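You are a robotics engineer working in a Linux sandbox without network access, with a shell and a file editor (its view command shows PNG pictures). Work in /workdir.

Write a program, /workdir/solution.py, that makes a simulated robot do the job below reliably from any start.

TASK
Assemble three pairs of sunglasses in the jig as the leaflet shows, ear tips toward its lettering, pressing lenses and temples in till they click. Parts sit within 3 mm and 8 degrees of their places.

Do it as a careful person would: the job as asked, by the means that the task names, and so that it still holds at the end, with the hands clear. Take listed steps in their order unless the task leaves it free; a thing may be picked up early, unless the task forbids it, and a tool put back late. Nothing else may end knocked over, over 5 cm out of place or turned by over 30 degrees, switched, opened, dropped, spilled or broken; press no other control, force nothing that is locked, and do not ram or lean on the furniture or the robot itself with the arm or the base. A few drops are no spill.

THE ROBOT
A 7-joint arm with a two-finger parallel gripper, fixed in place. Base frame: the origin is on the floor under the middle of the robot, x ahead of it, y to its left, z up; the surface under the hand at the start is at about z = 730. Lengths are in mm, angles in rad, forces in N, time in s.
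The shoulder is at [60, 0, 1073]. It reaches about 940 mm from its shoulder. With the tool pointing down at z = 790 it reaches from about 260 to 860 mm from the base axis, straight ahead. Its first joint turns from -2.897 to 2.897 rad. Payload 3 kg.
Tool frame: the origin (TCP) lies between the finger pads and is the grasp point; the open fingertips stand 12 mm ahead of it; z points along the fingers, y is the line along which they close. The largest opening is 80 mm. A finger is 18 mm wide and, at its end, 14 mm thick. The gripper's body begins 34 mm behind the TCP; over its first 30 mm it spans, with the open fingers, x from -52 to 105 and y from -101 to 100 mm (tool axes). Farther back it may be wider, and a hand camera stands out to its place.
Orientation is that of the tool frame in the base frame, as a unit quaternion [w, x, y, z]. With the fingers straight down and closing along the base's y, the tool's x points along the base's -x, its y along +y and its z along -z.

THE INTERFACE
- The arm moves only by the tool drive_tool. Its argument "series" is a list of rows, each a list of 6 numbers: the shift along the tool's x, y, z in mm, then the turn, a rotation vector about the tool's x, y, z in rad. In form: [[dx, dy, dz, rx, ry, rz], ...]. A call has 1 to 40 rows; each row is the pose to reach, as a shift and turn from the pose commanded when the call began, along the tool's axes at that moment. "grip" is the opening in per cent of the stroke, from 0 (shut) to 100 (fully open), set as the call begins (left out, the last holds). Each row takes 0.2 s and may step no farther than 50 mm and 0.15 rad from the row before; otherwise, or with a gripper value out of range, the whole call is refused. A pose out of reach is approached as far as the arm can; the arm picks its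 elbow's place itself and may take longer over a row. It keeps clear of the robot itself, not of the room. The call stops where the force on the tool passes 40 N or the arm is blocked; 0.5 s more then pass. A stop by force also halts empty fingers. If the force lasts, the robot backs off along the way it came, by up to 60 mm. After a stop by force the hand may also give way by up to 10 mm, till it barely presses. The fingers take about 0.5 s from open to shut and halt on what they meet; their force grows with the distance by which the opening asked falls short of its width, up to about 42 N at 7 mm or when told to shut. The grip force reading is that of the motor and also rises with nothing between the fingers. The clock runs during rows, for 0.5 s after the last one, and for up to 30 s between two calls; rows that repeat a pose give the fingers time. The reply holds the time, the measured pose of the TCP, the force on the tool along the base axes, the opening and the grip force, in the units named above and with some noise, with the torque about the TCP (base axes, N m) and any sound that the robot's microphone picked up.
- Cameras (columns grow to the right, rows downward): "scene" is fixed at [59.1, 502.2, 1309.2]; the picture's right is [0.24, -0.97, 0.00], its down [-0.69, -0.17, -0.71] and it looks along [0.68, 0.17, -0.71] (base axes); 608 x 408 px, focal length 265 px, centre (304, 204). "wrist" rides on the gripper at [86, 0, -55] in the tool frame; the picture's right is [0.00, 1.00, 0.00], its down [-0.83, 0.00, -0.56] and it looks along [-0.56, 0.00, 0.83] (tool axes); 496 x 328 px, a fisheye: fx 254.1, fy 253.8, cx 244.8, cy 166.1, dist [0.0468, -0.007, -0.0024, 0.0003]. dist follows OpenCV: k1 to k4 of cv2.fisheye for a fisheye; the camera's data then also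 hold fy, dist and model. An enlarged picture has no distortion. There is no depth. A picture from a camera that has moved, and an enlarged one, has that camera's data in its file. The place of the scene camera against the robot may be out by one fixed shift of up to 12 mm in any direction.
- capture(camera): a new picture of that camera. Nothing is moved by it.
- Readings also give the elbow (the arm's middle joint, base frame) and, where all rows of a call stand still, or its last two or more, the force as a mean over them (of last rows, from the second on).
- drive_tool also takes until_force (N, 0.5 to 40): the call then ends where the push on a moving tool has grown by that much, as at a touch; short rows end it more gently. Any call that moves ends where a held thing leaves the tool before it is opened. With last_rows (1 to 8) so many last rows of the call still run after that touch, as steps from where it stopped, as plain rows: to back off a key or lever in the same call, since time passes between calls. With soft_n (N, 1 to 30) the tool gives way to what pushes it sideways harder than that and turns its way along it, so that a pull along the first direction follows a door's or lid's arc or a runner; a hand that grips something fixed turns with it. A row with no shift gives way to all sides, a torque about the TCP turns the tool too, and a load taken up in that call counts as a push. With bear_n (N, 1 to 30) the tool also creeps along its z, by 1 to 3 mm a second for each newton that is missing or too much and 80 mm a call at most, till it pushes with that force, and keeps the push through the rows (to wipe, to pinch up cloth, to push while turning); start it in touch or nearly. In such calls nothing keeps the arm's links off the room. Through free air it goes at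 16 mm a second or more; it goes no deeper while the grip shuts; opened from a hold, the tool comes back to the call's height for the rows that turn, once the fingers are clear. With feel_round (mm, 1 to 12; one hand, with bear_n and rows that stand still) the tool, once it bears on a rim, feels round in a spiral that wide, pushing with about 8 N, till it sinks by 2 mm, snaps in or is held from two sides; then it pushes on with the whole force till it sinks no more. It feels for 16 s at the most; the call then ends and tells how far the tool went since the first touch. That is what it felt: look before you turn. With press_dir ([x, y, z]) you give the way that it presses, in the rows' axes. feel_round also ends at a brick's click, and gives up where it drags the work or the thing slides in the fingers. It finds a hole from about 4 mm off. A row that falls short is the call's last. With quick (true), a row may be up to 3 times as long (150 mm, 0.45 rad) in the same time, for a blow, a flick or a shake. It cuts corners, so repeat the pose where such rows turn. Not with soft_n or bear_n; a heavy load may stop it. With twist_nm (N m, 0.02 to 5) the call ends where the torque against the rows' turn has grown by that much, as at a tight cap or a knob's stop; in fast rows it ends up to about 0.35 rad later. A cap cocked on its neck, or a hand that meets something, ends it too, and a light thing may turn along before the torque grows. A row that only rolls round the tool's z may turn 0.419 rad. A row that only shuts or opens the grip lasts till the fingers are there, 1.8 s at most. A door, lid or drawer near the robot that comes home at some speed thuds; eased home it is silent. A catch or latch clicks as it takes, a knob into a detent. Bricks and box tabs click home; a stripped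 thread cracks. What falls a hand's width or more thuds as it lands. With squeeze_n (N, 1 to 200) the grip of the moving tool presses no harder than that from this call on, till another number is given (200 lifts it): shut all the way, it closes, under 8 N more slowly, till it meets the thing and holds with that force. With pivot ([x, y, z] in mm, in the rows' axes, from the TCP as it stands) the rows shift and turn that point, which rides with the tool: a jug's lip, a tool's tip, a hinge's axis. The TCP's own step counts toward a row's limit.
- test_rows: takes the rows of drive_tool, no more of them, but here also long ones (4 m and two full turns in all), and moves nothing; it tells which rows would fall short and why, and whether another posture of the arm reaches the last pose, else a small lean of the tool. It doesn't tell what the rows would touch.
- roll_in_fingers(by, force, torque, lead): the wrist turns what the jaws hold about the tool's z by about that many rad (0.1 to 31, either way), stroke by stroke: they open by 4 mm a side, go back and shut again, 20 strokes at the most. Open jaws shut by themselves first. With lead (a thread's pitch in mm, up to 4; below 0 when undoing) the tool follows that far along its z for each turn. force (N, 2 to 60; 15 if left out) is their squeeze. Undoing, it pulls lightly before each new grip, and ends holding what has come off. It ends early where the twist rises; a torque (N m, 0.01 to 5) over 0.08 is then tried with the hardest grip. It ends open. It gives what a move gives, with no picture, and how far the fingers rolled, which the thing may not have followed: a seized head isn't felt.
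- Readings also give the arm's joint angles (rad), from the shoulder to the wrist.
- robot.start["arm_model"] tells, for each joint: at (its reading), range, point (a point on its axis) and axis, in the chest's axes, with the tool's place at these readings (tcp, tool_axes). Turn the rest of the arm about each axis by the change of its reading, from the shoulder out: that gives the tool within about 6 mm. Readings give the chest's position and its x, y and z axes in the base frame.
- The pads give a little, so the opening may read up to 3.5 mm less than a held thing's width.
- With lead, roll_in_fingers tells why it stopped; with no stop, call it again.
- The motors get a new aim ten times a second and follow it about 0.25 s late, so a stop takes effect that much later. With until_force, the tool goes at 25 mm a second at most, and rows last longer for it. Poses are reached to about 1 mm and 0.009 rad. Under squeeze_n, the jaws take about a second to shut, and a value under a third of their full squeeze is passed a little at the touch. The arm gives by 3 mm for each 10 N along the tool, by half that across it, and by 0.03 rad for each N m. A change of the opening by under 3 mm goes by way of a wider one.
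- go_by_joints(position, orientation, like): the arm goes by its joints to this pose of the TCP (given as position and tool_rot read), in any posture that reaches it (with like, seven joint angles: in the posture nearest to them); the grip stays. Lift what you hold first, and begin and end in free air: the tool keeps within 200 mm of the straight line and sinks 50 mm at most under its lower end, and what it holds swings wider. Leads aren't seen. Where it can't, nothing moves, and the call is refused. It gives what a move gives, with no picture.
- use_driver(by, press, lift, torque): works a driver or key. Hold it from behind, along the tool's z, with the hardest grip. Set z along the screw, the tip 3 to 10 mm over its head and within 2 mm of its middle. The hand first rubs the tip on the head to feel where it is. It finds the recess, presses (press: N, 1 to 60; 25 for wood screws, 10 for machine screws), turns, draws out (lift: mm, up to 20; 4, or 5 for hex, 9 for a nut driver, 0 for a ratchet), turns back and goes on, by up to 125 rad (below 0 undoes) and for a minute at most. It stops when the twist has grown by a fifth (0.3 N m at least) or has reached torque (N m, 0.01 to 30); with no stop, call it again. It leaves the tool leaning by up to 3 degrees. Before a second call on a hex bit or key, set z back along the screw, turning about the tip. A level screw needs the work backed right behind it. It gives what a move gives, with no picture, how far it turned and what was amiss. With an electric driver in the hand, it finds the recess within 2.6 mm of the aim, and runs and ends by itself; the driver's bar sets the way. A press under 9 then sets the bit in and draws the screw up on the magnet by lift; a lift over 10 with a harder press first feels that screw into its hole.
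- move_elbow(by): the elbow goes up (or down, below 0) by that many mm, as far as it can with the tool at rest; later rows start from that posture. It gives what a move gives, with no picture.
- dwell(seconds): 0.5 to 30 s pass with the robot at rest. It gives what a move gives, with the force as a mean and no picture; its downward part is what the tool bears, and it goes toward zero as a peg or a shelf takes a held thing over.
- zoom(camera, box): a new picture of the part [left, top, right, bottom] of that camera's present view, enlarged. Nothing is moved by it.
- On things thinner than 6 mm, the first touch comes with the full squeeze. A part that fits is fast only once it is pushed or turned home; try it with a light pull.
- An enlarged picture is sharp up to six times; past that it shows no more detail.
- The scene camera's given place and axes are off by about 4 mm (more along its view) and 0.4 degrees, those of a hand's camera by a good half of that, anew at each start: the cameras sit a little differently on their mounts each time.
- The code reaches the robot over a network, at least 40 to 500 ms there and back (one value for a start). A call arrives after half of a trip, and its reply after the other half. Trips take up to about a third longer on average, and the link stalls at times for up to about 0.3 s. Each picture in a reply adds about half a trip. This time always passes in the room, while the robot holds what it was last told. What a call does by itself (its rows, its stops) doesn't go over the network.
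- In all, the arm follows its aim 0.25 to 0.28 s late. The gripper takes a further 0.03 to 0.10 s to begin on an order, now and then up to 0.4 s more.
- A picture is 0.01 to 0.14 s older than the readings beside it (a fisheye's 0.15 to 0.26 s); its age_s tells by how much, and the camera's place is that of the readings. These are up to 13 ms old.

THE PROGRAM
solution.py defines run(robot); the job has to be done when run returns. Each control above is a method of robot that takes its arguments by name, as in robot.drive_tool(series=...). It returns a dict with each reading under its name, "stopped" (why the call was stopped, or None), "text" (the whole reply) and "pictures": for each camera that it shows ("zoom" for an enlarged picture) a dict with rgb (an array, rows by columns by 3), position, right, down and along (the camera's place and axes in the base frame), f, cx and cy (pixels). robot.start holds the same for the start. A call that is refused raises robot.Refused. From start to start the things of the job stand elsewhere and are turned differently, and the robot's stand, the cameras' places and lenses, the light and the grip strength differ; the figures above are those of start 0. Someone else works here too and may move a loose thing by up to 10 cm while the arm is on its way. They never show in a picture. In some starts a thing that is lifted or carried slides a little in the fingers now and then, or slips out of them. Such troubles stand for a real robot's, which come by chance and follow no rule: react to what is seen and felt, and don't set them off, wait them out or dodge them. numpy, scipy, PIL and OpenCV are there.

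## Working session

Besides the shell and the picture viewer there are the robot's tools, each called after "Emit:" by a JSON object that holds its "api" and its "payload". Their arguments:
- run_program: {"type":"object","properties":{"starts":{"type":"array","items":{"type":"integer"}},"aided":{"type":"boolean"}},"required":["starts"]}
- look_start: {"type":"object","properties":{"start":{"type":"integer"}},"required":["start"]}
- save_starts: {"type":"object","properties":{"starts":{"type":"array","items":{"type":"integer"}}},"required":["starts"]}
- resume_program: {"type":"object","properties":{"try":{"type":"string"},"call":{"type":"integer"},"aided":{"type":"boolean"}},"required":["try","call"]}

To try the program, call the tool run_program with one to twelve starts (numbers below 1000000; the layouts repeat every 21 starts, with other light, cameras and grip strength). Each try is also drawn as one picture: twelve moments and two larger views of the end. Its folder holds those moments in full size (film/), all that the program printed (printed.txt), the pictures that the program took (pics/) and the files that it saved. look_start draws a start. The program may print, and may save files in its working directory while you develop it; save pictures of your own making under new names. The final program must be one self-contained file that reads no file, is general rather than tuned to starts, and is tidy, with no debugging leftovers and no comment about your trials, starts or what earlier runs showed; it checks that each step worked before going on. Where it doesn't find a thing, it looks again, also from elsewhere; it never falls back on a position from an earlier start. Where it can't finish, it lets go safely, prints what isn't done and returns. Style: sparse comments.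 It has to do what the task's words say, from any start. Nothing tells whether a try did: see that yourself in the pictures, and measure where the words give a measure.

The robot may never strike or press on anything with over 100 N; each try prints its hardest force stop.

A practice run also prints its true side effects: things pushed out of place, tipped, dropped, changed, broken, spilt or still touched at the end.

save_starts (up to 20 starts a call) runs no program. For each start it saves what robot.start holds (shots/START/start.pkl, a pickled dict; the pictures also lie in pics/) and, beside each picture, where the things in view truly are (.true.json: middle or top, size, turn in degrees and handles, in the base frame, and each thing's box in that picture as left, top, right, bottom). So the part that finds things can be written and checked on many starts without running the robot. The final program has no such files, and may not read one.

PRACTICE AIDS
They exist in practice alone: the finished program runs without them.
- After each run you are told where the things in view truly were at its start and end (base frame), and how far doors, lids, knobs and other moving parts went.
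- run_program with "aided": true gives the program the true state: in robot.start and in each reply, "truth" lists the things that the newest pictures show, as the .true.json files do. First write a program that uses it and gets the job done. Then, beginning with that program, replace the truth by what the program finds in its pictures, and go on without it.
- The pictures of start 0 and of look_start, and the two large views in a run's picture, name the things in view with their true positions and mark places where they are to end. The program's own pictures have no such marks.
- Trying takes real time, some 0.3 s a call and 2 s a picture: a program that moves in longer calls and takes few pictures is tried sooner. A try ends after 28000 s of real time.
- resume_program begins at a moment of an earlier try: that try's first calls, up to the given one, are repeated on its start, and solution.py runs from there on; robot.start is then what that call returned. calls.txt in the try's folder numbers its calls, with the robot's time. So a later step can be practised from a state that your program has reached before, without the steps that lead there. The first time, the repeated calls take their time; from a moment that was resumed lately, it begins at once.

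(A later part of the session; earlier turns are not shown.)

```bash
cd /workdir && wc -l src/*.py && cat src/a_geo.py src/b_vis.py
```

```text
  167 src/a_geo.py
  260 src/b_vis.py
  182 src/c_arm.py
  424 src/d_parts.py
  361 src/e_job.py
 1394 total
"""Assemble three pairs of sunglasses: frame fronts into the jig, then lenses, then temples."""
from collections import namedtuple
from itertools import chain, islice, product

import cv2
import numpy as np
from numpy.linalg import inv, norm
from scipy.ndimage import gaussian_filter1d, maximum_filter
from scipy.spatial import cKDTree
from scipy.spatial.transform import Rotation

# Part axes: x along the frame's width, y away from the jig's lettering, z up. Angles in degrees.
TABLE = 730.0
JIG_HEIGHT, LANE = 12.0, 85.0
STATIONS = {"black": (-180, 6.2, 0), "red": (0, 6.2, 0), "blue": (180, 6.2, 0)}
RIMS = {"black": (26, 21, 3.2), "red": (24, 24, 2.0), "blue": (26, 18, 2.2)}
LENS_TINTS = {"black": "green", "red": "grey", "blue": "orange"}
EYE, RIM_WALL, RIM_TOP, LEDGE = 34.5, 3.2, 4.8, 1.5
HINGE = np.array([68.7, 9.0, 13.0])
LENS_THICK, POST_TOP = 4.0, 22.0
TEMPLE_THICK, PEG, RACK_FLOOR = 3.8, 7.0, 6.0
# Cuts across a temple, from its foot up: y and z of the inner edge, then of the outer edge.
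TEMPLE_CUTS = np.array([[-3.9, 7.3, 3.9, 7.3], [-3.35, 40, 3.35, 40], [-2.4, 95.5, 2.4, 95.5],
                        [-5.6, 105, -0.4, 107.9], [-12.9, 117.9, -7.3, 122], [-21.2, 128.4, -16.9, 134.4],
                        [-24.5, 132.6, -23.5, 137.1]])
FINGERTIP, APPROACH = 12.3, 45.0
SHOULDER = np.array([60.0, 0.0, 1073.0])
DOWN = np.diag([-1.0, 1.0, -1.0, 1.0])


# ---------------------------------------------------------------- poses

def pose(position=(0, 0, 0), axes=np.eye(3)):
    T = np.eye(4)
    T[:3, :3], T[:3, 3] = axes, position
    return T


def shift(x=0.0, y=0.0, z=0.0):
    return pose((x, y, z))


def turn(x=0.0, y=0.0, z=0.0):
    return pose(axes=Rotation.from_rotvec([x, y, z], degrees=True).as_matrix())


def from_row(row):
    return pose(row[:3], Rotation.from_rotvec(row[3:]).as_matrix())


def to_row(T):
    return np.r_[T[:3, 3], Rotation.from_matrix(T[:3, :3]).as_rotvec()]


def carry(T, points):
    return np.asarray(points, float) @ T[:3, :3].T + T[:3, 3]


def apart(A, B):
    """Distance and angle between two poses."""
    row = to_row(inv(A) @ B)
    return norm(row[:3]), np.degrees(norm(row[3:]))


def near(A, B, distance, angle):
    d, a = apart(A, B)
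    return d <= distance and a <= angle


def yaw_of(T):
    return np.degrees(np.arctan2(T[1, 0] - T[0, 1], T[0, 0] + T[1, 1]))


def tilt_of(T):
    return np.degrees(np.arccos(np.clip(T[2, 2], -1, 1)))


def headings(span, step):
    return [turn(z=angle) for angle in np.arange(0, span, step)]


# ---------------------------------------------------------------- shapes

class Shape:
    """A union of convex pieces, the tint that sets it off, and a span of heights left out of its outline."""

    def __init__(self, pieces, tint, hidden=(0, 0)):
        self.points = np.vstack(pieces)
        self.cuts = np.cumsum([len(p) for p in pieces])[:-1]
        self.tint, self.hidden = tint, hidden
        tops_first = self.points[np.argsort(-self.points[:, 2])]
        self.sparse = tops_first[np.unique(tops_first // 3, axis=0, return_index=True)[1]]
        self.lo, self.hi = self.points.min(0), self.points.max(0)
        self.middle, self.radius = (self.lo + self.hi) * [0, 0, 0.5], (self.hi - self.lo).max() / 2

    def fill(self, pixels, size):
        mask = np.zeros(size, np.uint8)
        fixed = np.round(pixels.clip(-3e4, 3e4) * 16).astype(np.int32)
        for piece in np.split(fixed, self.cuts):
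            cv2.fillConvexPoly(mask, cv2.convexHull(piece), 1, shift=4)
        return mask


def loft(a, b, count=12):
    return np.linspace(a, b, count).reshape(-1, 3)


def block(lo, hi, count=6):
    corners = np.stack(np.meshgrid(*zip(lo, hi), indexing="ij"), -1).astype(float)
    return np.vstack([loft(corners.take(0, k), corners.take(1, k), count) for k in range(3)])


def contour(colour, grow, z):
    a, b, n = RIMS[colour]
    t = np.linspace(0, 2 * np.pi, 48, endpoint=False)
    r = (abs(np.cos(t)) ** n + abs(np.sin(t)) ** n) ** (-1 / n)
    return np.c_[(a + grow) * r * np.cos(t), (b + grow) * r * np.sin(t), np.full(48, z)]


def ring(colour, profile):
    loops = np.array([contour(colour, *p) for p in profile])
    return [loops[:, [i - 1, i]].reshape(-1, 3) for i in range(loops.shape[1])]


def frame_shape(colour, glazed):
    wall = [(0, 0), (RIM_WALL - 0.9, 0), (RIM_WALL, 0.9), (RIM_WALL, RIM_TOP - 0.6),
            (RIM_WALL - 0.6, RIM_TOP), (0.5, RIM_TOP), (0, RIM_TOP - 0.5)]
    ledge = [(0, 0), (-1.7, 0), (-2, 0.3), (-2, LEDGE), (0, LEDGE)]
    half = [piece + [EYE, 0, 0] for piece in ring(colour, wall) + ring(colour, ledge)]
    a = RIMS[colour][0]
    half += [block(HINGE - [3.75, 5.35, 13], HINGE + [3.75, 5.35, -0.2]),
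             block((EYE + a - 1, 6.4, 0), (HINGE[0], 11.6, 4.2)),
             block((0, 5.1, 0), (EYE - a, 10.4, 4.1))]
    if glazed:
        half.append(np.vstack([contour(colour, 1, z) for z in (0, RIM_TOP)]) + [EYE, 0, 0])
    return Shape(half + [p * [-1, 1, 1] for p in half], colour)


def lens_shape(colour):
    profile = [(-1.3, 0), (-0.5, 0.9), (-0.5, LENS_THICK)]
    return Shape([np.vstack([contour(colour, *p) for p in profile])], LENS_TINTS[colour])


def temple_shape(colour, hidden=(0, 0)):
    cuts = []
    for inner, outer in TEMPLE_CUTS.reshape(-1, 2, 2):
        cuts.append([[side * (TEMPLE_THICK / 2 - inset), *(inner + t * (outer - inner))]
                     for side in (-1, 1) for t, inset in ((0, 0.45), (0.07, 0), (0.93, 0), (1, 0.45))])
    return Shape([loft(a, b, 20) for a, b in zip(cuts, cuts[1:])], colour, hidden)


def pin_shape():
    pins = [((73, 3, -1), (79, 15, 5)), ((66.5, -3, -1), (72.5, 3, 5)), ((66.5, 15, -1), (72.5, 21, 5))]
    half = [np.vstack([block(lo + cut, hi - cut, 3) for cut in 0.8 * (1 - np.eye(3))]) for lo, hi in pins]
    return Shape(half + [p * [-1, 1, 1] for p in half], "black")


def finger_shape(opening):
    y = opening / 2
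    root = np.array([[x, y + d, -9] for x in (-10, 10) for d in (8, 15.5)])
    half = [block((-9.5, y - 0.3, -10), (9.5, y + 14.5, 12)), loft(root, root * [1.2, 1, 1] + [0, 24, -26], 2)]
    return Shape(half + [p * [1, -1, 1] for p in half] + [block((-30, -100, -60), (28, 100, -35))], None)


PINS = pin_shape()
JIG = Shape([block((-274.8, -39.8, -12), (274.8, 39.8, -0.3), 200)], "white", (-20, -1))


# ---------------------------------------------------------------- pictures

def tinted(rgb, tint):
    """A measure that rises from the background to a part of this tint, whatever the light."""
    r, g, b = np.moveaxis(np.log(rgb + 12), -1, 0)
    if tint == "red":
        return r - g - (g - b).clip(0)
    if tint == "black":
        return -np.maximum(r, b)
    if tint == "grey":
        return b - 2 * g - 2 * abs(r - g)
    return {"blue": b - r, "green": 2 * (g - r), "orange": r - b, "white": b}[tint]


def camera_pose(picture):
    axes = np.array([picture["right"], picture["down"], picture["along"]]).T
    return pose(picture["position"], Rotation.from_matrix(axes).as_matrix())


class Mount:
    """The wrist camera in the tool frame: as given, and the measured error of that."""

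    def __init__(self, given):
        self.given, self.error = given, np.eye(4)


class View:
    """An enlarged wrist picture."""

    def __init__(self, picture, mount, opening):
        self.rgb = np.asarray(picture["rgb"], np.float32)
        self.size = np.array(self.rgb.shape[1::-1])
        self.f, self.centre = picture["f"], np.array([picture["cx"], picture["cy"]]) - 0.5
        self.given, self.mount = camera_pose(picture), mount
        self.tool = self.given @ inv(mount.given)
        fingers = finger_shape(opening)
        self.clear = 1 - fingers.fill(self.project(carry(self.tool, fingers.points)), self.rgb.shape[:2])
        self.clear[:3] = self.clear[-3:] = self.clear[:, :3] = self.clear[:, -3:] = 0

    @property
    def camera(self):
        return self.given @ self.mount.error

    def project(self, points):
        q = carry(inv(self.camera), points)
        return self.centre + self.f * q[..., :2] / q[..., 2:].clip(1)

    def ground(self, pixels=None, z=TABLE):
        """Where the rays through some pixels, or through the middle, reach a height."""
        offsets = np.zeros((1, 2)) if pixels is None else pixels - self.centre
        rays = np.c_[offsets / self.f, np.ones(len(offsets))] @ self.camera[:3, :3].T
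        return self.camera[:3, 3] + rays * ((z - self.camera[2, 3]) / rays[:, 2])[:, None]

    def homography(self, z, scale):
        (cx, cy), f = self.centre * scale, self.f * scale
        return [[f, 0, cx], [0, f, cy], [0, 0, 1]] @ (inv(self.camera) @ shift(z=z))[:3, [0, 1, 3]]

    def overhead(self, image, xs, ys, z):
        """An image of this view laid on a level grid."""
        cells = [[0, xs[1] - xs[0], xs[0]], [ys[1] - ys[0], 0, ys[0]], [0, 0, 1]]
        return cv2.warpPerspective(image, self.homography(z, 1) @ cells, (len(ys), len(xs)),
                                   flags=cv2.INTER_LINEAR | cv2.WARP_INVERSE_MAP, borderMode=cv2.BORDER_REPLICATE)

    def sample(self, image, points):
        u, v = np.round(self.project(points)).clip(0, self.size - 1).astype(int).T
        return image[v, u]

    def shows(self, points):
        return self.sample(self.clear, points).all()

    def outline(self, shape, T):
        """Visible silhouette of a shape: points in its own frame, and outward normals in the picture."""
        M = inv(self.camera) @ T
        uv = self.project(carry(T, shape.points))
        lo, hi = np.maximum(uv.min(0) - 3, -5), np.minimum(uv.max(0) + 3, self.size + 5)
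        fine, loops = 4, []
        if (hi - lo).min() > 8:
            mask = shape.fill((uv - lo) * fine, ((hi - lo) * fine).astype(int)[::-1])
            loops = cv2.findContours(mask, cv2.RETR_LIST, cv2.CHAIN_APPROX_NONE)[0]
            loops = [c[:, 0].astype(float) for c in loops if len(c) > 60]
        if not loops:
            return np.zeros((0, 3)), np.zeros((0, 2))
        at = np.vstack([gaussian_filter1d(c, 3, 0, mode="wrap")[::4 * fine] for c in loops]) / fine + lo
        way = np.vstack([gaussian_filter1d(c, 6, 0, order=1, mode="wrap")[::4 * fine] for c in loops])
        u, v = np.round(at).astype(int).clip(0, self.size - 1).T
        at, way = at[self.clear[v, u] > 0], way[self.clear[v, u] > 0]
        depth = carry(M, shape.points)[cKDTree(uv).query(at)[1], 2:]
        points = carry(inv(M), np.c_[(at - self.centre) / self.f * depth, depth])
        normals = way[:, ::-1] * [-1, 1] / (norm(way, axis=1, keepdims=True) + 1e-9)
        shown = (points[:, 2] <= shape.hidden[0]) | (points[:, 2] >= shape.hidden[1])
        return points[shown], normals[shown]

    def edges(self, at, normals, tint, reach):
        """Distance in pixels along each normal to the best edge, and that edge's weight."""
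        s = np.arange(-reach - 4, reach + 4.1, 0.5)
        across = normals[:, ::-1] * [-1, 1]
        lines = [((at + k * across)[:, None] + s[:, None] * normals[:, None]).astype(np.float32) for k in (-1, 0, 1)]
        rgb = np.mean([cv2.remap(self.rgb, p, None, cv2.INTER_LINEAR, borderMode=cv2.BORDER_REPLICATE)
                       for p in lines], 0)
        fall = -2 * gaussian_filter1d(tinted(rgb, tint), 2, 1, order=1)
        step = norm(gaussian_filter1d(rgb, 1.6, 1, order=1), axis=2)
        merit = np.sqrt(fall.clip(0) * step) * np.exp(-0.5 * (s / reach) ** 2) * (abs(s) <= reach)
        k, i = np.arange(len(at)), merit.argmax(1).clip(4, len(s) - 5)
        weight = (fall[k, i] / 0.04).clip(0, 1)
        i += step[k[:, None], i[:, None] + np.arange(-2, 3)].argmax(1) - 2
        a, b, c = step[k, i - 1], step[k, i], step[k, i + 1]
        return s[i] + 0.25 * ((a - c) / np.minimum(a - 2 * b + c, -1e-6)).clip(-1, 1), weight


def mismatch(view, shape, T, reach):
    """Edge offsets and weights of a posed shape, with their slopes in part pose and camera pose."""
    points, normals = view.outline(shape, T)
    if not len(points):
        return np.zeros(0), np.zeros(0), np.zeros((0, 6)), np.zeros((0, 6))
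    offset, weight = view.edges(view.project(carry(T, points)), normals, shape.tint, reach)
    M = inv(view.camera) @ T
    q = carry(M, points)
    g = view.f / q[:, 2:] * np.c_[normals, -(normals * q[:, :2]).sum(1) / q[:, 2]]
    h = g @ M[:3, :3]
    return offset, weight, np.c_[h, np.cross(points, h)], -np.c_[g, np.cross(q, g)]


def robust_step(J, offset, weight, reach, drift, slack):
    prior, step = 1 / slack ** 2, np.zeros(J.shape[1])
    for _ in range(5):
        w = weight / (1 + ((J @ step - offset) / (reach / 4)) ** 2) / reach ** 2
        step = np.linalg.solve(J.T @ (J * w[:, None]) + np.diag(prior), J.T @ (w * offset) - prior * drift)
    return step


def in_radians(slack):
    return np.r_[slack[:3], np.radians(slack[3:])]


def fit(shape, guess, views, slack, reaches=(20, 12, 7, 4, 3, 3)):
    """Pose that lays the shape's outline on the pictures' edges, and the share of it that matches."""
    T, slack = guess, in_radians(slack)
    for reach in reaches:
        offset, weight, J, _ = map(np.concatenate, zip(*(mismatch(v, shape, T, reach) for v in views)))
        if len(offset) < 15:
            return T, 0.0
        step = robust_step(J, offset, weight, reach, to_row(inv(guess) @ T), slack)
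        T = T @ from_row(step)
    return T, match(shape, T, views)


def match(shape, T, views, fewest=15):
    offset, weight, J, _ = map(np.concatenate, zip(*(mismatch(v, shape, T, 6) for v in views)))
    if len(offset) < fewest:
        return 0.0
    allowed = 0.8 + 0.25 * norm(J[:, :3], axis=1)
    return float(np.mean(weight * np.exp(-0.5 * (offset / allowed) ** 4)))


def calibrate(mount, sightings):
    """Refine the camera mount from parts (shape, pose, slack, views) seen from several sides."""
    guesses = [s[1] for s in sightings]
    poses = list(guesses)
    slack = np.concatenate([in_radians((3, 3, 3, 0.3, 0.3, 0.3))] + [in_radians(s[2]) for s in sightings])
    for reach in (25, 25, 15, 10, 6, 4, 3, 3):
        rows = []
        for k, (shape, _, _, views) in enumerate(sightings):
            for view in views:
                offset, weight, by_part, by_camera = mismatch(view, shape, poses[k], reach)
                J = np.zeros((len(offset), len(slack)))
                J[:, :6], J[:, 6 * k + 6:6 * k + 12] = by_camera, by_part
                rows.append((J, offset, weight))
        drift = np.concatenate([to_row(mount.error)] + [to_row(inv(g) @ T) for g, T in zip(guesses, poses)])
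        step = robust_step(*map(np.concatenate, zip(*rows)), reach, drift, slack).reshape(-1, 6)
        mount.error = mount.error @ from_row(step[0])
        poses = [T @ from_row(s) for T, s in zip(poses, step[1:])]
    return poses


def peaks(score, count):
    tops = np.argwhere((score == maximum_filter(score, 12)) & (score > 0))
    return tops[np.argsort(-score[tuple(tops.T)])[:count]]


def convergence(tint, views, xs, ys, z):
    """A level map that is high just inside the edges of things of a tint, and low just outside."""
    flow, seen = 0, 0
    for view in views:
        rgb, shown = view.overhead(view.rgb, xs, ys, z), view.overhead(view.clear, xs, ys, z)
        slope = np.array(np.gradient(cv2.GaussianBlur(tinted(rgb, tint), None, 1.0)))
        flow, seen = flow + slope * shown / (norm(slope, axis=0) + 0.04), seen + shown
    flow /= np.maximum(seen, 1)
    return -(np.gradient(flow[0], axis=0) + np.gradient(flow[1], axis=1)).astype(np.float32)


def spot(shape, views, area, z, lies, cell=2.0, count=3, before=None):
    """Rough poses, best first, at which the shape may lie at height z and did not lie before."""
    xs, ys = (np.arange(*span, cell) for span in area)
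    inflow = convergence(shape.tint, views, xs, ys, z)
    if before:
        inflow -= convergence(shape.tint, before, xs, ys, z)
    best, which = np.full(inflow.shape, -1.0), np.zeros(inflow.shape, int)
    for k, lie in enumerate(lies):
        flat = carry(lie, shape.points - shape.middle)[:, :2] / cell
        half = abs(flat).max(0).astype(int) + 4
        fine = shape.fill((flat + half + 0.5)[:, ::-1] * 4 - 0.5, 4 * (2 * half + 1)).astype(np.float32)
        stamp = cv2.GaussianBlur(cv2.resize(fine, None, fx=0.25, fy=0.25, interpolation=cv2.INTER_AREA), None, 0.7)
        stamp /= np.hypot(*np.gradient(stamp)).sum()
        score = cv2.filter2D(inflow, -1, stamp, borderType=cv2.BORDER_CONSTANT)
        which[score > best] = k
        best = np.maximum(best, score)
    return [shift(xs[i], ys[j], z) @ lies[which[i, j]] @ pose(-shape.middle) for i, j in peaks(best, count)]


def spot_upright(tint, views, area, line, cell=2.0, count=8):
    """Shifts over the table, best first, that lay a line of points on a thin thing of this tint."""
    xs, ys = (np.arange(*span, cell) for span in area)
    votes, seen = 0, 10.0
    for view in views:
        level = tinted(view.rgb, tint)
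        ridge = cv2.GaussianBlur(level, None, 2.5) - cv2.GaussianBlur(level, None, 8)
        ridge *= view.clear / np.hypot(ridge, 0.15)
        for x, y, z in line:
            votes += view.overhead(ridge, xs + x, ys + y, z)
            seen += view.overhead(view.clear, xs + x, ys + y, z)
    return [shift(xs[i], ys[j]) for i, j in peaks(votes / seen, count)]


def relief(views):
    """Points on whatever stands above the table, found by matching the views plane by plane."""
    heights = np.arange(TABLE - 12, TABLE + 160, 4)
    details = []
    for view in views:
        level = cv2.pyrDown(np.log(view.rgb + 12))
        detail = level - cv2.GaussianBlur(level, None, 3)
        details.append(np.where(view.clear[::2, ::2, None], detail, np.nan))
    mix, points = np.ones((1, 3)), []
    for view, detail in zip(views, details):
        texture = cv2.blur(cv2.transform(np.nan_to_num(abs(detail)), mix), (7, 7))
        others = sorted(zip(views, details), key=lambda o: norm(o[0].ground() - view.ground()))[1:7]
        costs = []
        for z in heights:
            back, total, count = inv(view.homography(z, 0.5)), 0.8, 1.0
            for other, its_detail in others:
                warped = cv2.warpPerspective(its_detail, other.homography(z, 0.5) @ back, texture.shape[::-1],
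                                             flags=cv2.INTER_LINEAR | cv2.WARP_INVERSE_MAP, borderValue=np.nan)
                gap = cv2.transform(cv2.absdiff(warped, detail), mix)
                gap = cv2.sepFilter2D(gap, -1, np.full(7, 1 / 7), np.full(7, 1 / 7)) / (texture + 0.01)
                shown = gap == gap
                total, count = total + np.fmin(gap, 1) * shown, count + shown.astype(np.float32)
            costs.append(total / count)
        costs = np.array(costs)
        best, least = costs.argmin(0), costs.min(0)
        rival = np.where(abs(np.arange(len(heights))[:, None, None] - best) > 3, costs, 1).min(0)
        edge = abs(detail).sum(2) > np.maximum(texture, 0.15)
        # A straight edge can match a parallel one at a false height, so tall points must be corners.
        spread = cv2.cornerEigenValsAndVecs(np.nan_to_num(detail).sum(2), 7, 3)[..., :2]
        edge &= (spread.min(2) > 0.1 * spread.max(2)) | (heights[best] < TABLE + 40)
        v, u = np.nonzero(edge & (least < 0.66) & (least < rival - 0.15) & (heights[best] > TABLE + 6))
        points.append(view.ground(2 * np.c_[u, v], heights[best[v, u]]))
    source = np.repeat(np.arange(len(views)), [len(p) for p in points])
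    points = np.vstack(points)
    confirmed = [cKDTree(points[source != k]).query(points[source == k], [3])[0][:, 0] < 5 for k in range(len(views))]
    return np.unique(np.round(points[np.concatenate(confirmed)] / [3, 3, 1]), axis=0) * [3, 3, 1]
```

```bash
cd /workdir && cat src/c_arm.py src/d_parts.py
```

```text
# ---------------------------------------------------------------- the arm

class Trouble(Exception):
    """A step did not work out."""


def bearing_of(T):
    return np.degrees(np.arctan2(T[1, 3], T[0, 3] - SHOULDER[0]))


def hand_angles(T):
    """Lean (about base x and y) and yaw of a tool pose, the yaw within the wrist's range."""
    upright = pose(axes=(T @ DOWN)[:3, :3])
    middle = 45 + bearing_of(T)
    yaw = middle + (yaw_of(upright) - middle + 180) % 360 - 180
    return np.r_[np.degrees(to_row(upright @ turn(z=-yaw))[3:5]), yaw]


def hand_pose(position, lean_x=0.0, lean_y=0.0, yaw=0.0):
    return pose(position) @ turn(lean_x, lean_y) @ turn(z=yaw) @ DOWN


def path(A, B, step, angle=7):
    a, b = (np.r_[T[:3, 3], hand_angles(T)] for T in (A, B))
    count = int(max(norm((b - a)[:3]) / step, norm((b - a)[3:]) / angle)) + 1
    return [hand_pose(v[:3], *v[3:]) for v in np.linspace(a, b, count + 1)[1:]]


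def routes(A, B):
    """Level ways between two tool poses, lowest first: straight, or round a corner with the turn on one leg."""
    (ax, ay, az), (bx, by, bz) = A[:3, 3], B[:3, 3]
    for z in np.arange(max(az, bz), max(az, bz, TABLE + 330) + 1, 12):
        up, over = shift(z=z - az) @ A, shift(z=z - bz) @ B
        yield [up, over]
        for (x, y), P in product(((bx, ay), (ax, by), (ax - 70, ay), (bx - 70, by)), (A, B)):
            corner = pose((x, y, z), P[:3, :3])
            if in_reach(corner):
                yield [up, corner, over]


def wrist_of(T):
    """Where the wrist stands in the tool frame."""
    inward = carry(inv(T), SHOULDER)[:2]
    return np.r_[88 * inward / norm(inward), -207]


def in_reach(T):
    stretch = norm(carry(T, wrist_of(T)) - SHOULDER)
    return 250 < stretch < 706 and abs(hand_angles(T)[2] - bearing_of(T) - 45) < 148


def hand_boxes(T, opening):
    """Boxes that hold the hand, in the tool frame: low corner, high corner and the gap to keep."""
    y, wrist = opening / 2, wrist_of(T)
    finger = [(-8.5, y, -9, 8.5, y + 14, 12, 0.8), (-11, y + 6, -22, 11, y + 28, -9, 4),
              (-12, y + 15, -34, 12, y + 42, -22, 6)]
    other = [(x0, -y1, z0, x1, -y0, z1, gap) for x0, y0, z0, x1, y1, z1, gap in finger]
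    body = [(-23, -101, -130, 23, 101, -34, 10), (-53, -35, -113, 0, 35, -49, 10), (0, -35, -113, 32, 35, -60, 10)]
    camera = [(30, -20, -98, 80, 20, -62, 10), (75, -20, -90, 117, 20, -62, 10), (82, -20, -62, 106, 20, -51, 10)]
    arm = [(-47, -47, -260, 47, 47, -112, 12), (*(wrist - [50, 50, 64]), *(wrist + [50, 50, 64]), 12)]
    return np.array(finger + other + body + camera + arm)


def crowding(T, boxes, obstacles):
    """How near the table or obstacles (x, y, z, radius) come: 0 is clear, 1 a touch, 2 an overlap of 1 mm."""
    lo, hi, gap = boxes[:, :3], boxes[:, 3:6], boxes[:, 6]
    room = T[2, 3] + np.minimum(lo * T[2, :3], hi * T[2, :3]).sum(1) - TABLE
    close = obstacles[(obstacles[:, 2] + obstacles[:, 3] > TABLE + (room - gap).min())
                      & (abs(obstacles[:, :2] - T[:2, 3]).max(1) < 300)]
    if len(close):
        points = carry(inv(T), close[:, :3]).T[:, None]
        outside = np.maximum(lo.T[..., None] - points, points - hi.T[..., None]).max(0)
        room = np.minimum(room, (outside - close[:, 3]).min(1))
    return max(0.0, (1 - room / gap).max(), 1 - room.min())


class Arm:
    def __init__(self, robot):
        self.robot = robot
        self.clicks = 0
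        self.note(robot.start)
        self.aim = self.at
        self.fisheye = robot.start["pictures"]["wrist"]
        self.mount = Mount(inv(self.at) @ camera_pose(self.fisheye))

    def note(self, reply):
        w, x, y, z = reply["tool_rot"]
        self.at = pose(reply["position"], Rotation.from_quat([x, y, z, w]).as_matrix())
        self.opening, self.stopped = reply["gripper_width"], reply["stopped"]
        self.joints, self.elbow = reply["joint angles"], reply["elbow"]
        sounds = " ".join(line for line in reply["text"].splitlines() if line.startswith("heard"))
        self.clicks += "snap" in sounds or "click" in sounds
        self.still = False

    def rest(self):
        if not self.still:
            self.note(self.robot.dwell(seconds=0.5))
            self.still = True

    def raise_elbow(self):
        """The elbow sinks to one side over long moves, which costs reach."""
        ahead, elbow = (carry(self.at, (0, 0, -207)) - SHOULDER)[:2], (self.elbow - SHOULDER)[:2]
        if abs(np.linalg.det([ahead / norm(ahead), elbow])) > 70:
            self.note(self.robot.move_elbow(by=300))

    def rows(self, poses):
        rows = np.array([to_row(inv(self.aim) @ T) for T in poses])
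        for before, spin in zip(rows[:, 3:], rows[1:, 3:]):
            if norm(spin - before) > np.pi:  # past half a turn
                spin *= 1 - 2 * np.pi / norm(spin)
        return rows.tolist()

    def reaches(self, *goals):
        poses = [T for A, B in zip((self.aim, *goals), goals) for T in path(A, B, 100, 20)]
        return "short" not in self.robot.test_rows(series=self.rows(poses))["text"]

    def follow(self, poses, **options):
        reply = self.robot.drive_tool(series=self.rows(poses), **options)
        self.note(reply)
        cut_short = self.stopped or "short" in reply["text"]
        self.aim = self.at if cut_short else poses[-1]
        return not cut_short

    def line(self, T, step=40.0, **options):
        """Go straight to a pose; False where the move ended early."""
        poses = path(self.aim, T, step)
        return all(self.follow(poses[i:i + 24], **options) for i in range(0, len(poses), 24))

    def move(self, T, **options):
        if not self.line(T, **options) and (self.stopped or not near(self.at, T, 12, 5)):
            raise Trouble(self.stopped or "a pose is out of reach")

    def feel(self, T, force, step=1.2):
        """Creep to a pose; False where something resists on the way."""
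        return self.line(T, step, until_force=force, soft_n=30)

    def touch(self, T, force, step):
        """Feel toward a pose and ease off what is met, so that the fingers can move freely."""
        if not self.feel(T, force, step):
            self.move(shift(z=0.7) @ self.aim, soft_n=30)

    def settle(self, T):
        """A short joint move, which ends nearer to its goal than rows do."""
        x, y, z, w = Rotation.from_matrix(T[:3, :3]).as_quat().tolist()
        self.note(self.robot.go_by_joints(position=T[:3, 3].tolist(), orientation=[w, x, y, z], like=self.joints))
        self.aim = self.at if self.stopped else T
        if self.stopped:
            raise Trouble(self.stopped)

    def align(self, goal, held, tolerance):
        """Bring a pose that rides with the tool over its goal, sideways within a tolerance."""
        T, tries, nudge = goal @ inv(held), [], np.zeros(2)
        for k in range(5):
            self.settle(shift(*nudge, 0.35 * k) @ T)
            self.rest()
            error = (self.at @ held - goal)[:2, 3]
            if norm(error) < tolerance:
                return
            tries.append((norm(error), self.aim))
            nudge = 0.5 * (nudge - error)
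        self.settle(min(tries, key=lambda t: t[0])[1])

    def grip(self, opening, squeeze=200):
        for _ in range(2):
            if self.follow([self.aim], grip=float(np.clip(opening / 0.8, 0, 100)), squeeze_n=squeeze):
                break
        return self.opening

    def look(self, point, radius):
        """An enlarged picture of what lies within a radius of a point."""
        self.rest()
        eye = self.fisheye
        q = carry(inv(self.at @ self.mount.given @ self.mount.error), point)
        angle = np.arctan2(norm(q[:2]), q[2])
        angle *= 1 + sum(k * angle ** (2 * i + 2) for i, k in enumerate(eye["dist"]))
        size = np.array(eye["rgb"].shape[1::-1])
        half = min(eye["f"] * np.arctan(radius / norm(q)), size[1] / 2)
        centre = ([eye["cx"], eye["cy"]] + eye["f"] * angle * q[:2] / (norm(q[:2]) + 1e-9)).clip(half, size - half)
        reply = self.robot.zoom(camera="wrist", box=np.r_[centre - half, centre + half].tolist())
        return View(reply["pictures"]["zoom"], self.mount, self.opening)


# ---------------------------------------------------------------- the parts

# A tool pose in the part's frame. Only from a final grasp can the part be fitted; others lay it aside.
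Grasp = namedtuple("Grasp", "pose opening cost final")


def pinch(tips, yaw, lean=0.0):
    return pose(tips) @ turn(z=yaw) @ turn(y=lean) @ DOWN @ shift(z=-FINGERTIP)


def corner_pinch(corner, yaw, lean):
    return pinch(corner, yaw, lean) @ shift(x=9 * np.sign(lean))


class Part:
    symmetries = [np.eye(4)]
    faces = [np.eye(4)]
    drops, swings = (0, 6), (0, 8, -8, 20, -20)

    def __init__(self, name, colour, shape):
        self.name, self.colour, self.shape = name, colour, shape
        self.pose, self.home, self.done, self.seen = None, None, False, False
        self.attempts, self.failures = 0, 0
        self.failed_grasps, self.false_finds = [], []

    def visible(self, T):
        """The shape to look for when the part rests at a pose."""
        return self.shape

    def stands(self, T):
        return False

    def overturned(self, T):
        return False

    def slack(self, T):
        """How far a single close look may correct the pose."""
        return 3, 3, 0.1, 0.5, 0.5, 3

    def middle(self, T=None):
        return carry(self.pose if T is None else T, self.shape.middle)

    def refit(self, T, views, slack, reaches=(10, 7, 5, 3, 3)):
        views = [view for view in views if view.shows(self.middle(T))]
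        T, score = fit(self.visible(T), T, views, slack, reaches) if len(views) > 1 else (T, 0.0)
        return self.bedded(T), score

    def face(self, T):
        return max(self.faces, key=lambda face: (T @ inv(face))[2, 2])

    def flattened(self, T, level=TABLE):
        lying = T @ inv(self.face(T))
        return shift(*lying[:2, 3], level) @ turn(z=yaw_of(lying)) @ self.face(T)

    def bedded(self, T):
        """A pose put flat on the table or the jig, if it nearly is."""
        for flat in (self.flattened(T), self.flattened(T, TABLE + JIG_HEIGHT)):
            if norm(carry(flat, self.shape.sparse) - carry(T, self.shape.sparse), axis=1).mean() < 1.2:
                return flat
        return T

    def grounded(self, T, level=0.0):
        return shift(z=level - carry(T, self.shape.points)[:, 2].min()) @ T

    def attitude(self):
        """How the part is lowered onto the table."""
        return self.face(self.pose)

    def close_ups(self):
        """Points and radii to look at while the part is held."""
        return [(self.shape.middle, self.shape.radius + 14)]

    def slides(self, tool, held):
        """Poses that the part may have slid to in the fingers."""
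        return (shift(z=-drop) @ tool @ turn(y=swing) @ held for drop, swing in product(self.drops, self.swings))

    def fit_held(self, T, views):
        return fit(self.shape, T, views, (3, 3, 3, 5, 5, 5))


class Frame(Part):
    squeeze = 25

    def __init__(self, colour):
        super().__init__(f"{colour} frame front", colour, frame_shape(colour, False))
        self.outside = frame_shape(colour, True)
        on_hinges = np.degrees(np.arctan2(HINGE[2] - RIM_TOP, RIMS[colour][1] + 6))
        self.faces = [np.eye(4), self.grounded(turn(x=180 - on_hinges))]
        # Let go on its edge, just past upright, an overturned frame front tips onto its face.
        self.on_edge = self.grounded(turn(x=-90) @ self.faces[1])

    def visible(self, T):
        return self.outside if self.done else self.shape

    def overturned(self, T):
        return T[2, 2] < 0

    def refit(self, T, views, *settings):
        fits = [super().refit(T, views, *settings)]
        if self.home is not None and not self.done:
            other, score = super().refit(fits[0][0] @ shift(z=RIM_TOP) @ turn(y=180), views, *settings)
            fits.append((other, score))
        return max(fits, key=lambda f: f[1] - 0.2 * (carry(f[0], self.shape.points)[:, 2].min() < TABLE - 4))

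    def guesses(self, views, scene):
        for height in (14, 5, 21, 30):
            spots = spot(self.shape, views, scene.area, TABLE + height, headings(180, 6), count=2)
            yield [T @ shift(z=4) @ flip for T in spots for flip in headings(360, 180)]

    def grasps(self):
        if self.overturned(self.pose):
            leaning = Grasp(inv(self.faces[1]) @ corner_pinch((0, -2, 4.5), 90, -30), 40, 0, True)
            return [leaning] + [Grasp(turn(y=180) @ pinch((0, 0, -depth), yaw, lean), 40, 1 / depth, False)
                                for depth, yaw, lean in product((2, 4), (90, -90), (0, 15, -15))]
        found = [Grasp(pinch((0, 0, 0.8), yaw), 40, 0, True) for yaw in (90, -90)]
        for side, yaw, lean, extra in product((1, -1), (0, 90, -90, 180), range(-40, 41, 10), (0, 2)):
            tips = (side * HINGE[0], HINGE[1], RIM_TOP + 0.7 + extra)
            cost = 0.2 + abs(lean) / 100 + extra / 8 + 0.5 * (yaw == 180)
            found.append(Grasp(pinch(tips, yaw + 90 - 90 * side, lean), 22, cost, False))
        return found


class Lens(Part):
    squeeze = 18
    places = [shift(side * EYE, 0, LEDGE + 0.5) for side in (-1, 1)]

    def __init__(self, colour):
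        super().__init__(f"{LENS_TINTS[colour]} lens", colour, lens_shape(colour))
        self.round = RIMS[colour][0] == RIMS[colour][1]
        self.symmetries = headings(360, 30 if self.round else 180)
        # On a ground of its own tint, only the dark line along its edge shows.
        self.edge = Shape(ring(colour, [(-1.3, LENS_THICK / 2), (0.2, LENS_THICK / 2)]), "black")

    def spots(self, shape, views, area, height, count):
        lies = [turn(z=90)] if self.round else headings(180, 10)
        return spot(shape, views, area, TABLE + height + LENS_THICK / 2, lies, 1.5, count)

    def guesses(self, views, scene):
        for height, shape in product((POST_TOP, 0, 13, 6, 18), (self.shape, self.edge)):
            yield self.spots(shape, views, scene.area, height, 5)
        for post in scene.posts:
            yield [post @ side @ shift(0, -26, -9) @ turn(x=35) @ spin
                   for side, spin in product(headings(360, 30), headings(1 if self.round else 180, 60))]

    def grasps(self):
        a, b, _ = RIMS[self.colour]
        ways = product(self.symmetries, ((0, b), (90, a)), (0, -20, 20), (10, 4), (0.9, 2))
        return [Grasp(spin @ corner_pinch((0, 0, z), yaw, lean), 2 * half + spare,
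                      abs(lean) / 50 + (10 - spare) / 20 + (z - 0.9) / 2, yaw == lean == 0)
                for spin, (yaw, half), lean, spare, z in ways if not (self.round and yaw)]


def rolled(roll):
    """A temple along x, rolled from one flat side (0) over hook down (90) to the other (180)."""
    return turn(x=roll) @ turn(y=90) @ shift(z=-70)


class Temple(Part):
    squeeze = 200
    places = [shift(side * HINGE[0], HINGE[1], HINGE[2] - PEG) for side in (-1, 1)]
    faces = [shift(z=TEMPLE_THICK / 2) @ rolled(roll) for roll in (0, 180)]
    drops, swings = (0, 4, 8, 12, 16, -4), (0, 4, -4, 8, -8, 12, -12, 16, -16)
    loose = turn(x=3)

    def __init__(self, colour):
        super().__init__(f"{colour} temple", colour, temple_shape(colour))
        self.top, self.ends = temple_shape(colour, (0, 38)), temple_shape(colour, (7.8, 136.3))

    def stands(self, T):
        return tilt_of(T) < 30

    def roll(self):
        return np.degrees(np.arctan2(self.pose[2, 1], -self.pose[2, 0]))

    def attitude(self):
        # Set down squarely on its hook, a temple would stay balanced there.
        off_edge = self.roll() % 360 - 90
        return self.grounded(rolled(90 + np.copysign(max(abs(off_edge), 18), off_edge)))

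    def visible(self, T):
        return self.top if self.stands(T) else self.shape

    def slack(self, T):
        flat, on_edge = 0.1 + 3 * abs(T[2, :2])
        return (2, 0.3, 0.15, 0.3, 0.5, 0.5) if self.stands(T) else (on_edge, flat, 3, flat, on_edge, 0.5)

    def close_ups(self):
        return [((0, 0, 15), 42), ((0, -10, 118), 32)]

    def slides(self, tool, held):
        rolls = () if abs(held[1, :2]).max() > 0.97 else (0, 25, -25, 50, -50)
        return chain((tool @ held @ turn(z=roll) for roll in rolls), super().slides(tool, held))

    def fit_held(self, T, views):
        T, score = fit(self.shape, T, views, (3, 3, 3, 5, 5, 0.1))
        return T, score * (1 + match(self.ends, T, views, 6)) / 2

    def guesses(self, views, scene):
        ys, zs = TEMPLE_CUTS.reshape(-1, 2, 2).mean(1).T
        spine = [(0, np.interp(z, zs, ys), z) for z in range(44, 135, 10)]
        racked = shift(z=TABLE + RACK_FLOOR) @ turn(z=yaw_of(scene.jig)) @ turn(x=1.5)
        behind_jig = (scene.jig[0, 3] + LANE, scene.area[0][1]), scene.area[1]
        yield [T @ racked for T in spot_upright(self.colour, views, behind_jig, carry(racked, spine))]
        yield [T @ self.loose for T in scene.sockets()]
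        lies = [spin @ pose(axes=rolled(roll)[:3, :3]) for spin in headings(360, 3) for roll in range(0, 181, 45)]
        before = None if views is scene.first_views else scene.first_views
        for height in (20, 14, 26, 2, 8, 34):
            spots = spot(self.shape, views, scene.area, TABLE + height, lies, count=10, before=before)
            yield [pose(self.middle(T)) @ flip @ pose(-self.middle(T)) @ T for T in spots for flip in headings(360, 180)]

    def grasps(self):
        if self.stands(self.pose):
            return [Grasp(pinch((0, -9, 120), 90, -lean) @ shift(z=FINGERTIP), 18, abs(lean - 15) / 50, True)
                    for lean in range(-30, 51, 5)]
        # Only a hand that leans far toward the ear tip can stand a lying temple up.
        bend = shift(0, -6.5, 113.2) @ turn(x=28) @ shift(z=-70)
        found = [Grasp(bend @ inv(rolled(roll)) @ corner_pinch((0, 0, -1.3), 0, 45), 18, 1, True) for roll in (0, 180)]
        for (k, roll), x, depth, yaw, lean in product(enumerate((self.roll(), 0, 90, 180)), range(-50, 16, 13),
                                                      (1.3, 3.5), (0, 180), (0, -25, 25, 40)):
            found.append(Grasp(inv(rolled(roll)) @ corner_pinch((x, 0, -depth), yaw, lean), 16,
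                               abs(x) / 200 + abs(lean) / 100 + 0.4 / depth, k and x > -30 and (yaw, lean) == (0, 40)))
        return found


class Scene:
    """What is known of the jig, the parts and the things around them."""

    def __init__(self):
        self.jig, self.clutter, self.area = None, np.zeros((0, 4)), ((200, 960), (-800, 800))
        self.first_views, self.posts = None, []
        self.frames = {colour: Frame(colour) for colour in STATIONS}
        self.lenses = [Lens(colour) for colour in STATIONS for _ in range(2)]
        self.temples = [Temple(colour) for colour in STATIONS for _ in range(2)]
        self.parts = [*self.frames.values(), *self.lenses, *self.temples]

    def find_jig(self, views):
        top = TABLE + JIG_HEIGHT
        for T in spot(JIG, views, self.area, top, [turn(z=a) for a in range(-125, -55)], 3.0, 2):
            T[2, 3] = top
            T, score = fit(JIG, T, views, (10, 10, 0.03, 0.01, 0.01, 3), (12, 7, 4))
            if score > 0.2:
                self.jig, self.area = T, (self.area[0], (T[1, 3] - 460, T[1, 3] + 520))
                return

    def taken(self, part, T):
        """Whether another part of this kind is known to be at a pose."""
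        kin = [other for other in self.parts if type(other) is type(part) and other.pose is not None]
        return any(norm((other.middle() - part.middle(T)) * [1, 1, 0.4]) < part.shape.radius / 4
                   for other in kin if other is not part)

    def over_jig(self, points):
        return (abs(carry(inv(self.jig), points)[..., :2]) < JIG.hi[:2]).all(-1)

    def bare_rim(self, lens, T, views):
        """Whether what looks like a lens is the rim of a loose frame front, or leaves the jig undimmed."""
        loose = [frame.pose for frame in self.frames.values() if frame.pose is not None and not frame.done]
        if any(norm((frame @ place - T)[:2, 3]) < 6 for frame, place in product(loose, lens.places)):
            return True
        inner, outer = (carry(T, contour(lens.colour, grow, 0)) for grow in (-16, 10))
        passed = [(np.median(view.sample(view.rgb, inner), 0) / np.percentile(view.sample(view.rgb, outer) + 1, 75, 0))
                  for view in views if view.shows(inner)]
        return self.over_jig(T[:3, 3]) and (not passed or np.median(passed, 0).min() > 0.84)

    def lookalike(self, part, T, score, views):
        """Whether a find is something else: another part, a rim, or an outline that was there from the first."""
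        if self.taken(part, T) or part in self.lenses and self.bare_rim(part, T, views):
            return True
        moved = part.home is not None and not near(T, part.home, 15, 180)
        return moved and match(part.visible(T), T, self.first_views) > 0.6 * score

    def search(self, part, views):
        best = 0.48
        for guesses in chain([self.seats(part)], part.guesses(views, self)):
            for guess in guesses:
                if self.taken(part, guess):
                    continue
                T, score = part.refit(guess, views, (8, 8, 8, 20, 20, 20))
                score -= 0.1 * sum(near(T, other, 10, 180) for other in part.false_finds)
                if score > best and not self.lookalike(part, T, score, views):
                    part.pose, best = T, score
            log('search', part.name, round(best, 2), part.pose is not None and P6(part.pose))  # DEV
            if best > (0.78 if part in self.temples else 0.64):
                return

    def update(self, views):
        self.first_views = self.first_views or views
        for part in self.parts:
            if part.pose is None:
                continue
            T, score = part.refit(part.pose, views, (3, 3, 3, 5, 5, 5), (6, 4, 3))
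            log('confirm', part.name, part.done, round(score, 2), P6(inv(part.pose) @ T))  # DEV
            part.seen = score > 0.3 and near(T, part.pose, 4, 10)
            joined = sum(other.done for other in self.parts if other.colour == part.colour) > 1
            if not (part.done and (part.seen or joined)):
                part.pose, part.done = T if score > 0.7 + 0.1 * len(part.false_finds) else None, False
        # Coloured parts look dark too, so they are found before the black ones.
        for group in (self.frames.values(), self.lenses, self.temples):
            for part in reversed(group):
                if part.pose is None:
                    self.search(part, views)
        self.posts = self.posts or [lens.pose for lens in self.lenses if lens.pose is not None]
        points = relief(views)
        tall = points[:, 2] > TABLE + 50
        foreign = ~self.over_jig(points) & (cKDTree(self.models()[:, :3]).query(points)[0] > np.where(tall, 35, 12))
        # Low points are uncertain in height; tall ones may be the neck of something wider.
        self.clutter = np.c_[points, np.where(tall, 10, -6)][foreign]

    def models(self, without=None):
        top = list(product(np.linspace(JIG.lo[0], JIG.hi[0], 80), np.linspace(JIG.lo[1], JIG.hi[1], 12), (0, -6)))
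        sets = [carry(self.jig, top)] + [carry(self.jig @ pose(place), PINS.points[::4]) for place in STATIONS.values()]
        for part in self.parts:
            if part is not without and part.pose is not None:
                sets.append(carry(part.pose, part.shape.sparse))
        points = np.vstack(sets)
        return np.c_[points, np.zeros(len(points))]

    def obstacles(self, without=None):
        return self.clutter if self.jig is None else np.vstack([self.clutter, self.models(without)])

    def blockers(self, frame):
        """The other frame fronts that lie over this one's station."""
        station = inv(self.jig @ pose(STATIONS[frame.colour]))
        return [other for other in self.frames.values() if other is not frame and other.pose is not None
                and (abs(carry(station @ other.pose, other.shape.sparse)[:, :2]) < frame.shape.hi[:2] + 6).all(1).any()]

    def seats(self, part):
        """The free places that a part may end in."""
        if isinstance(part, Frame):
            return [] if self.blockers(part) else [self.jig @ pose(STATIONS[part.colour])]
        frame = self.frames[part.colour]
        return [frame.pose @ place for place in part.places if frame.done and not self.taken(part, frame.pose @ place)]

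    def frame_at(self, T):
        return min((frame for frame in self.frames.values() if frame.done), key=lambda frame: apart(frame.pose, T))

    def sockets(self):
        """Both ways in which a temple can stand in each free hinge."""
        return [seat @ spin for colour in STATIONS for seat in self.seats(Temple(colour)) for spin in headings(360, 180)]

    def spare_places(self, part):
        """Free places on the table before the jig, where a part may be laid for a new grip."""
        places = [self.jig @ shift(x, y, -JIG_HEIGHT) @ spin
                  for x, y, spin in product(range(-240, 241, 120), (-230, -270), headings(360, 45))]
        raised = self.obstacles(part) + [0, 0, 30, 10]
        return [place for place in places if load_crowding(part, shift(z=30) @ place @ part.attitude(), raised) < 0.5]


# ---------------------------------------------------------------- planning

Plan = namedtuple("Plan", "cost grasp goal final")


def effort(A, B):
    return norm(A[:3, 3] - B[:3, 3]) / 4000 + abs(hand_angles(A)[2] - hand_angles(B)[2]) / 1000


def load_crowding(part, T, obstacles):
    return crowding(T, np.r_[part.shape.lo, part.shape.hi, 14][None], obstacles)


def cheapest(plans, limit=np.inf):
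    return sorted((plan for plan in plans if plan.cost < limit), key=lambda plan: plan.cost)


class Planner:
    """Weighs the ways to bring one part to a seat, directly or by way of a new grip."""
    REGRIP, DEAD_END = 1.2, 30.0

    def __init__(self, scene, part, reaches):
        self.scene, self.part, self.reaches, self.others = scene, part, reaches, scene.obstacles(part)
        self.grasps = part.grasps()
        goals = [(0.1 * rank, seat @ spin, True) for rank, seat in enumerate(scene.seats(part))
                 for spin in part.symmetries]
        if isinstance(part, Temple) and not part.stands(part.pose):
            goals = [(0, socket, False) for socket in scene.sockets()]
        if part.overturned(part.pose):
            goals = [(0, place @ part.on_edge, False) for place in scene.spare_places(part)]
        self.endings = cheapest((Plan(cost + grasp.cost + self.seat_cost(grasp, goal), grasp, goal, final)
                                 for cost, goal, final in goals for grasp in self.grasps if grasp.final), self.DEAD_END)

    def seat_cost(self, grasp, seat):
        T = seat @ grasp.pose
        if not in_reach(T) or isinstance(self.part, Lens) and abs(T[:3, 1] @ self.scene.jig[:3, 0]) > 0.2:
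            return np.inf
        return crowding(shift(z=4) @ T, hand_boxes(T, grasp.opening), self.others) ** 2

    def pick_cost(self, grasp, at):
        T = at @ grasp.pose
        way = [T, T @ shift(z=-APPROACH / 2), T @ shift(z=-APPROACH), shift(z=60) @ T @ shift(z=-APPROACH)]
        if T[2, 2] > -0.6 or not all(map(in_reach, way)):
            return np.inf
        own = carry(at, self.part.shape.sparse)
        around = np.vstack([self.others, np.c_[own, np.zeros(len(own))]])
        tight = max(crowding(P, hand_boxes(P, grasp.opening), around) for P in way)
        failures = sum(near(T @ flip, other, 8, 15) for other in self.part.failed_grasps for flip in headings(360, 180))
        return 1 + T[2, 2] + 0.8 * failures + tight ** 2 if tight < 3 else np.inf

    def direct(self, at, endings):
        return [plan._replace(cost=plan.cost + self.pick_cost(plan.grasp, at)
                              + effort(at @ plan.grasp.pose, plan.goal @ plan.grasp.pose)) for plan in endings]

    def aside(self):
        part, plans = self.part, []
        picks = cheapest(Plan(g.cost + self.pick_cost(g, part.pose), g, None, False) for g in self.grasps)
        picks = list(islice((pick for pick in picks if self.reaches(part.pose @ pick.grasp.pose)), 4))
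        hands = ((plan, part.flattened(part.attitude()) @ plan.grasp.pose) for plan in self.endings)
        from_table = [plan for plan, T in hands if crowding(T, hand_boxes(T, 0), self.others[:0]) < 1][:8]
        for place in (T @ part.attitude() for T in self.scene.spare_places(part)):
            later = min([plan.cost for plan in self.direct(part.flattened(place), from_table)] + [self.DEAD_END])
            for cost, grasp, _, _ in picks:
                cost += self.pick_cost(grasp, place) / 4 + effort(part.pose @ grasp.pose, place @ grasp.pose)
                plans.append(Plan(cost + self.REGRIP + later, grasp, place, False))
        return plans

    def feasible(self, plans):
        return next((plan for plan in plans[:20]
                     if self.reaches(self.part.pose @ plan.grasp.pose, plan.goal @ plan.grasp.pose)), None)

    def best(self):
        direct = self.direct(self.part.pose, self.endings)
        limit = self.DEAD_END if self.scene.seats(self.part) else np.inf
        return self.feasible(cheapest(direct, self.REGRIP)) or self.feasible(cheapest(direct + self.aside(), limit))
```

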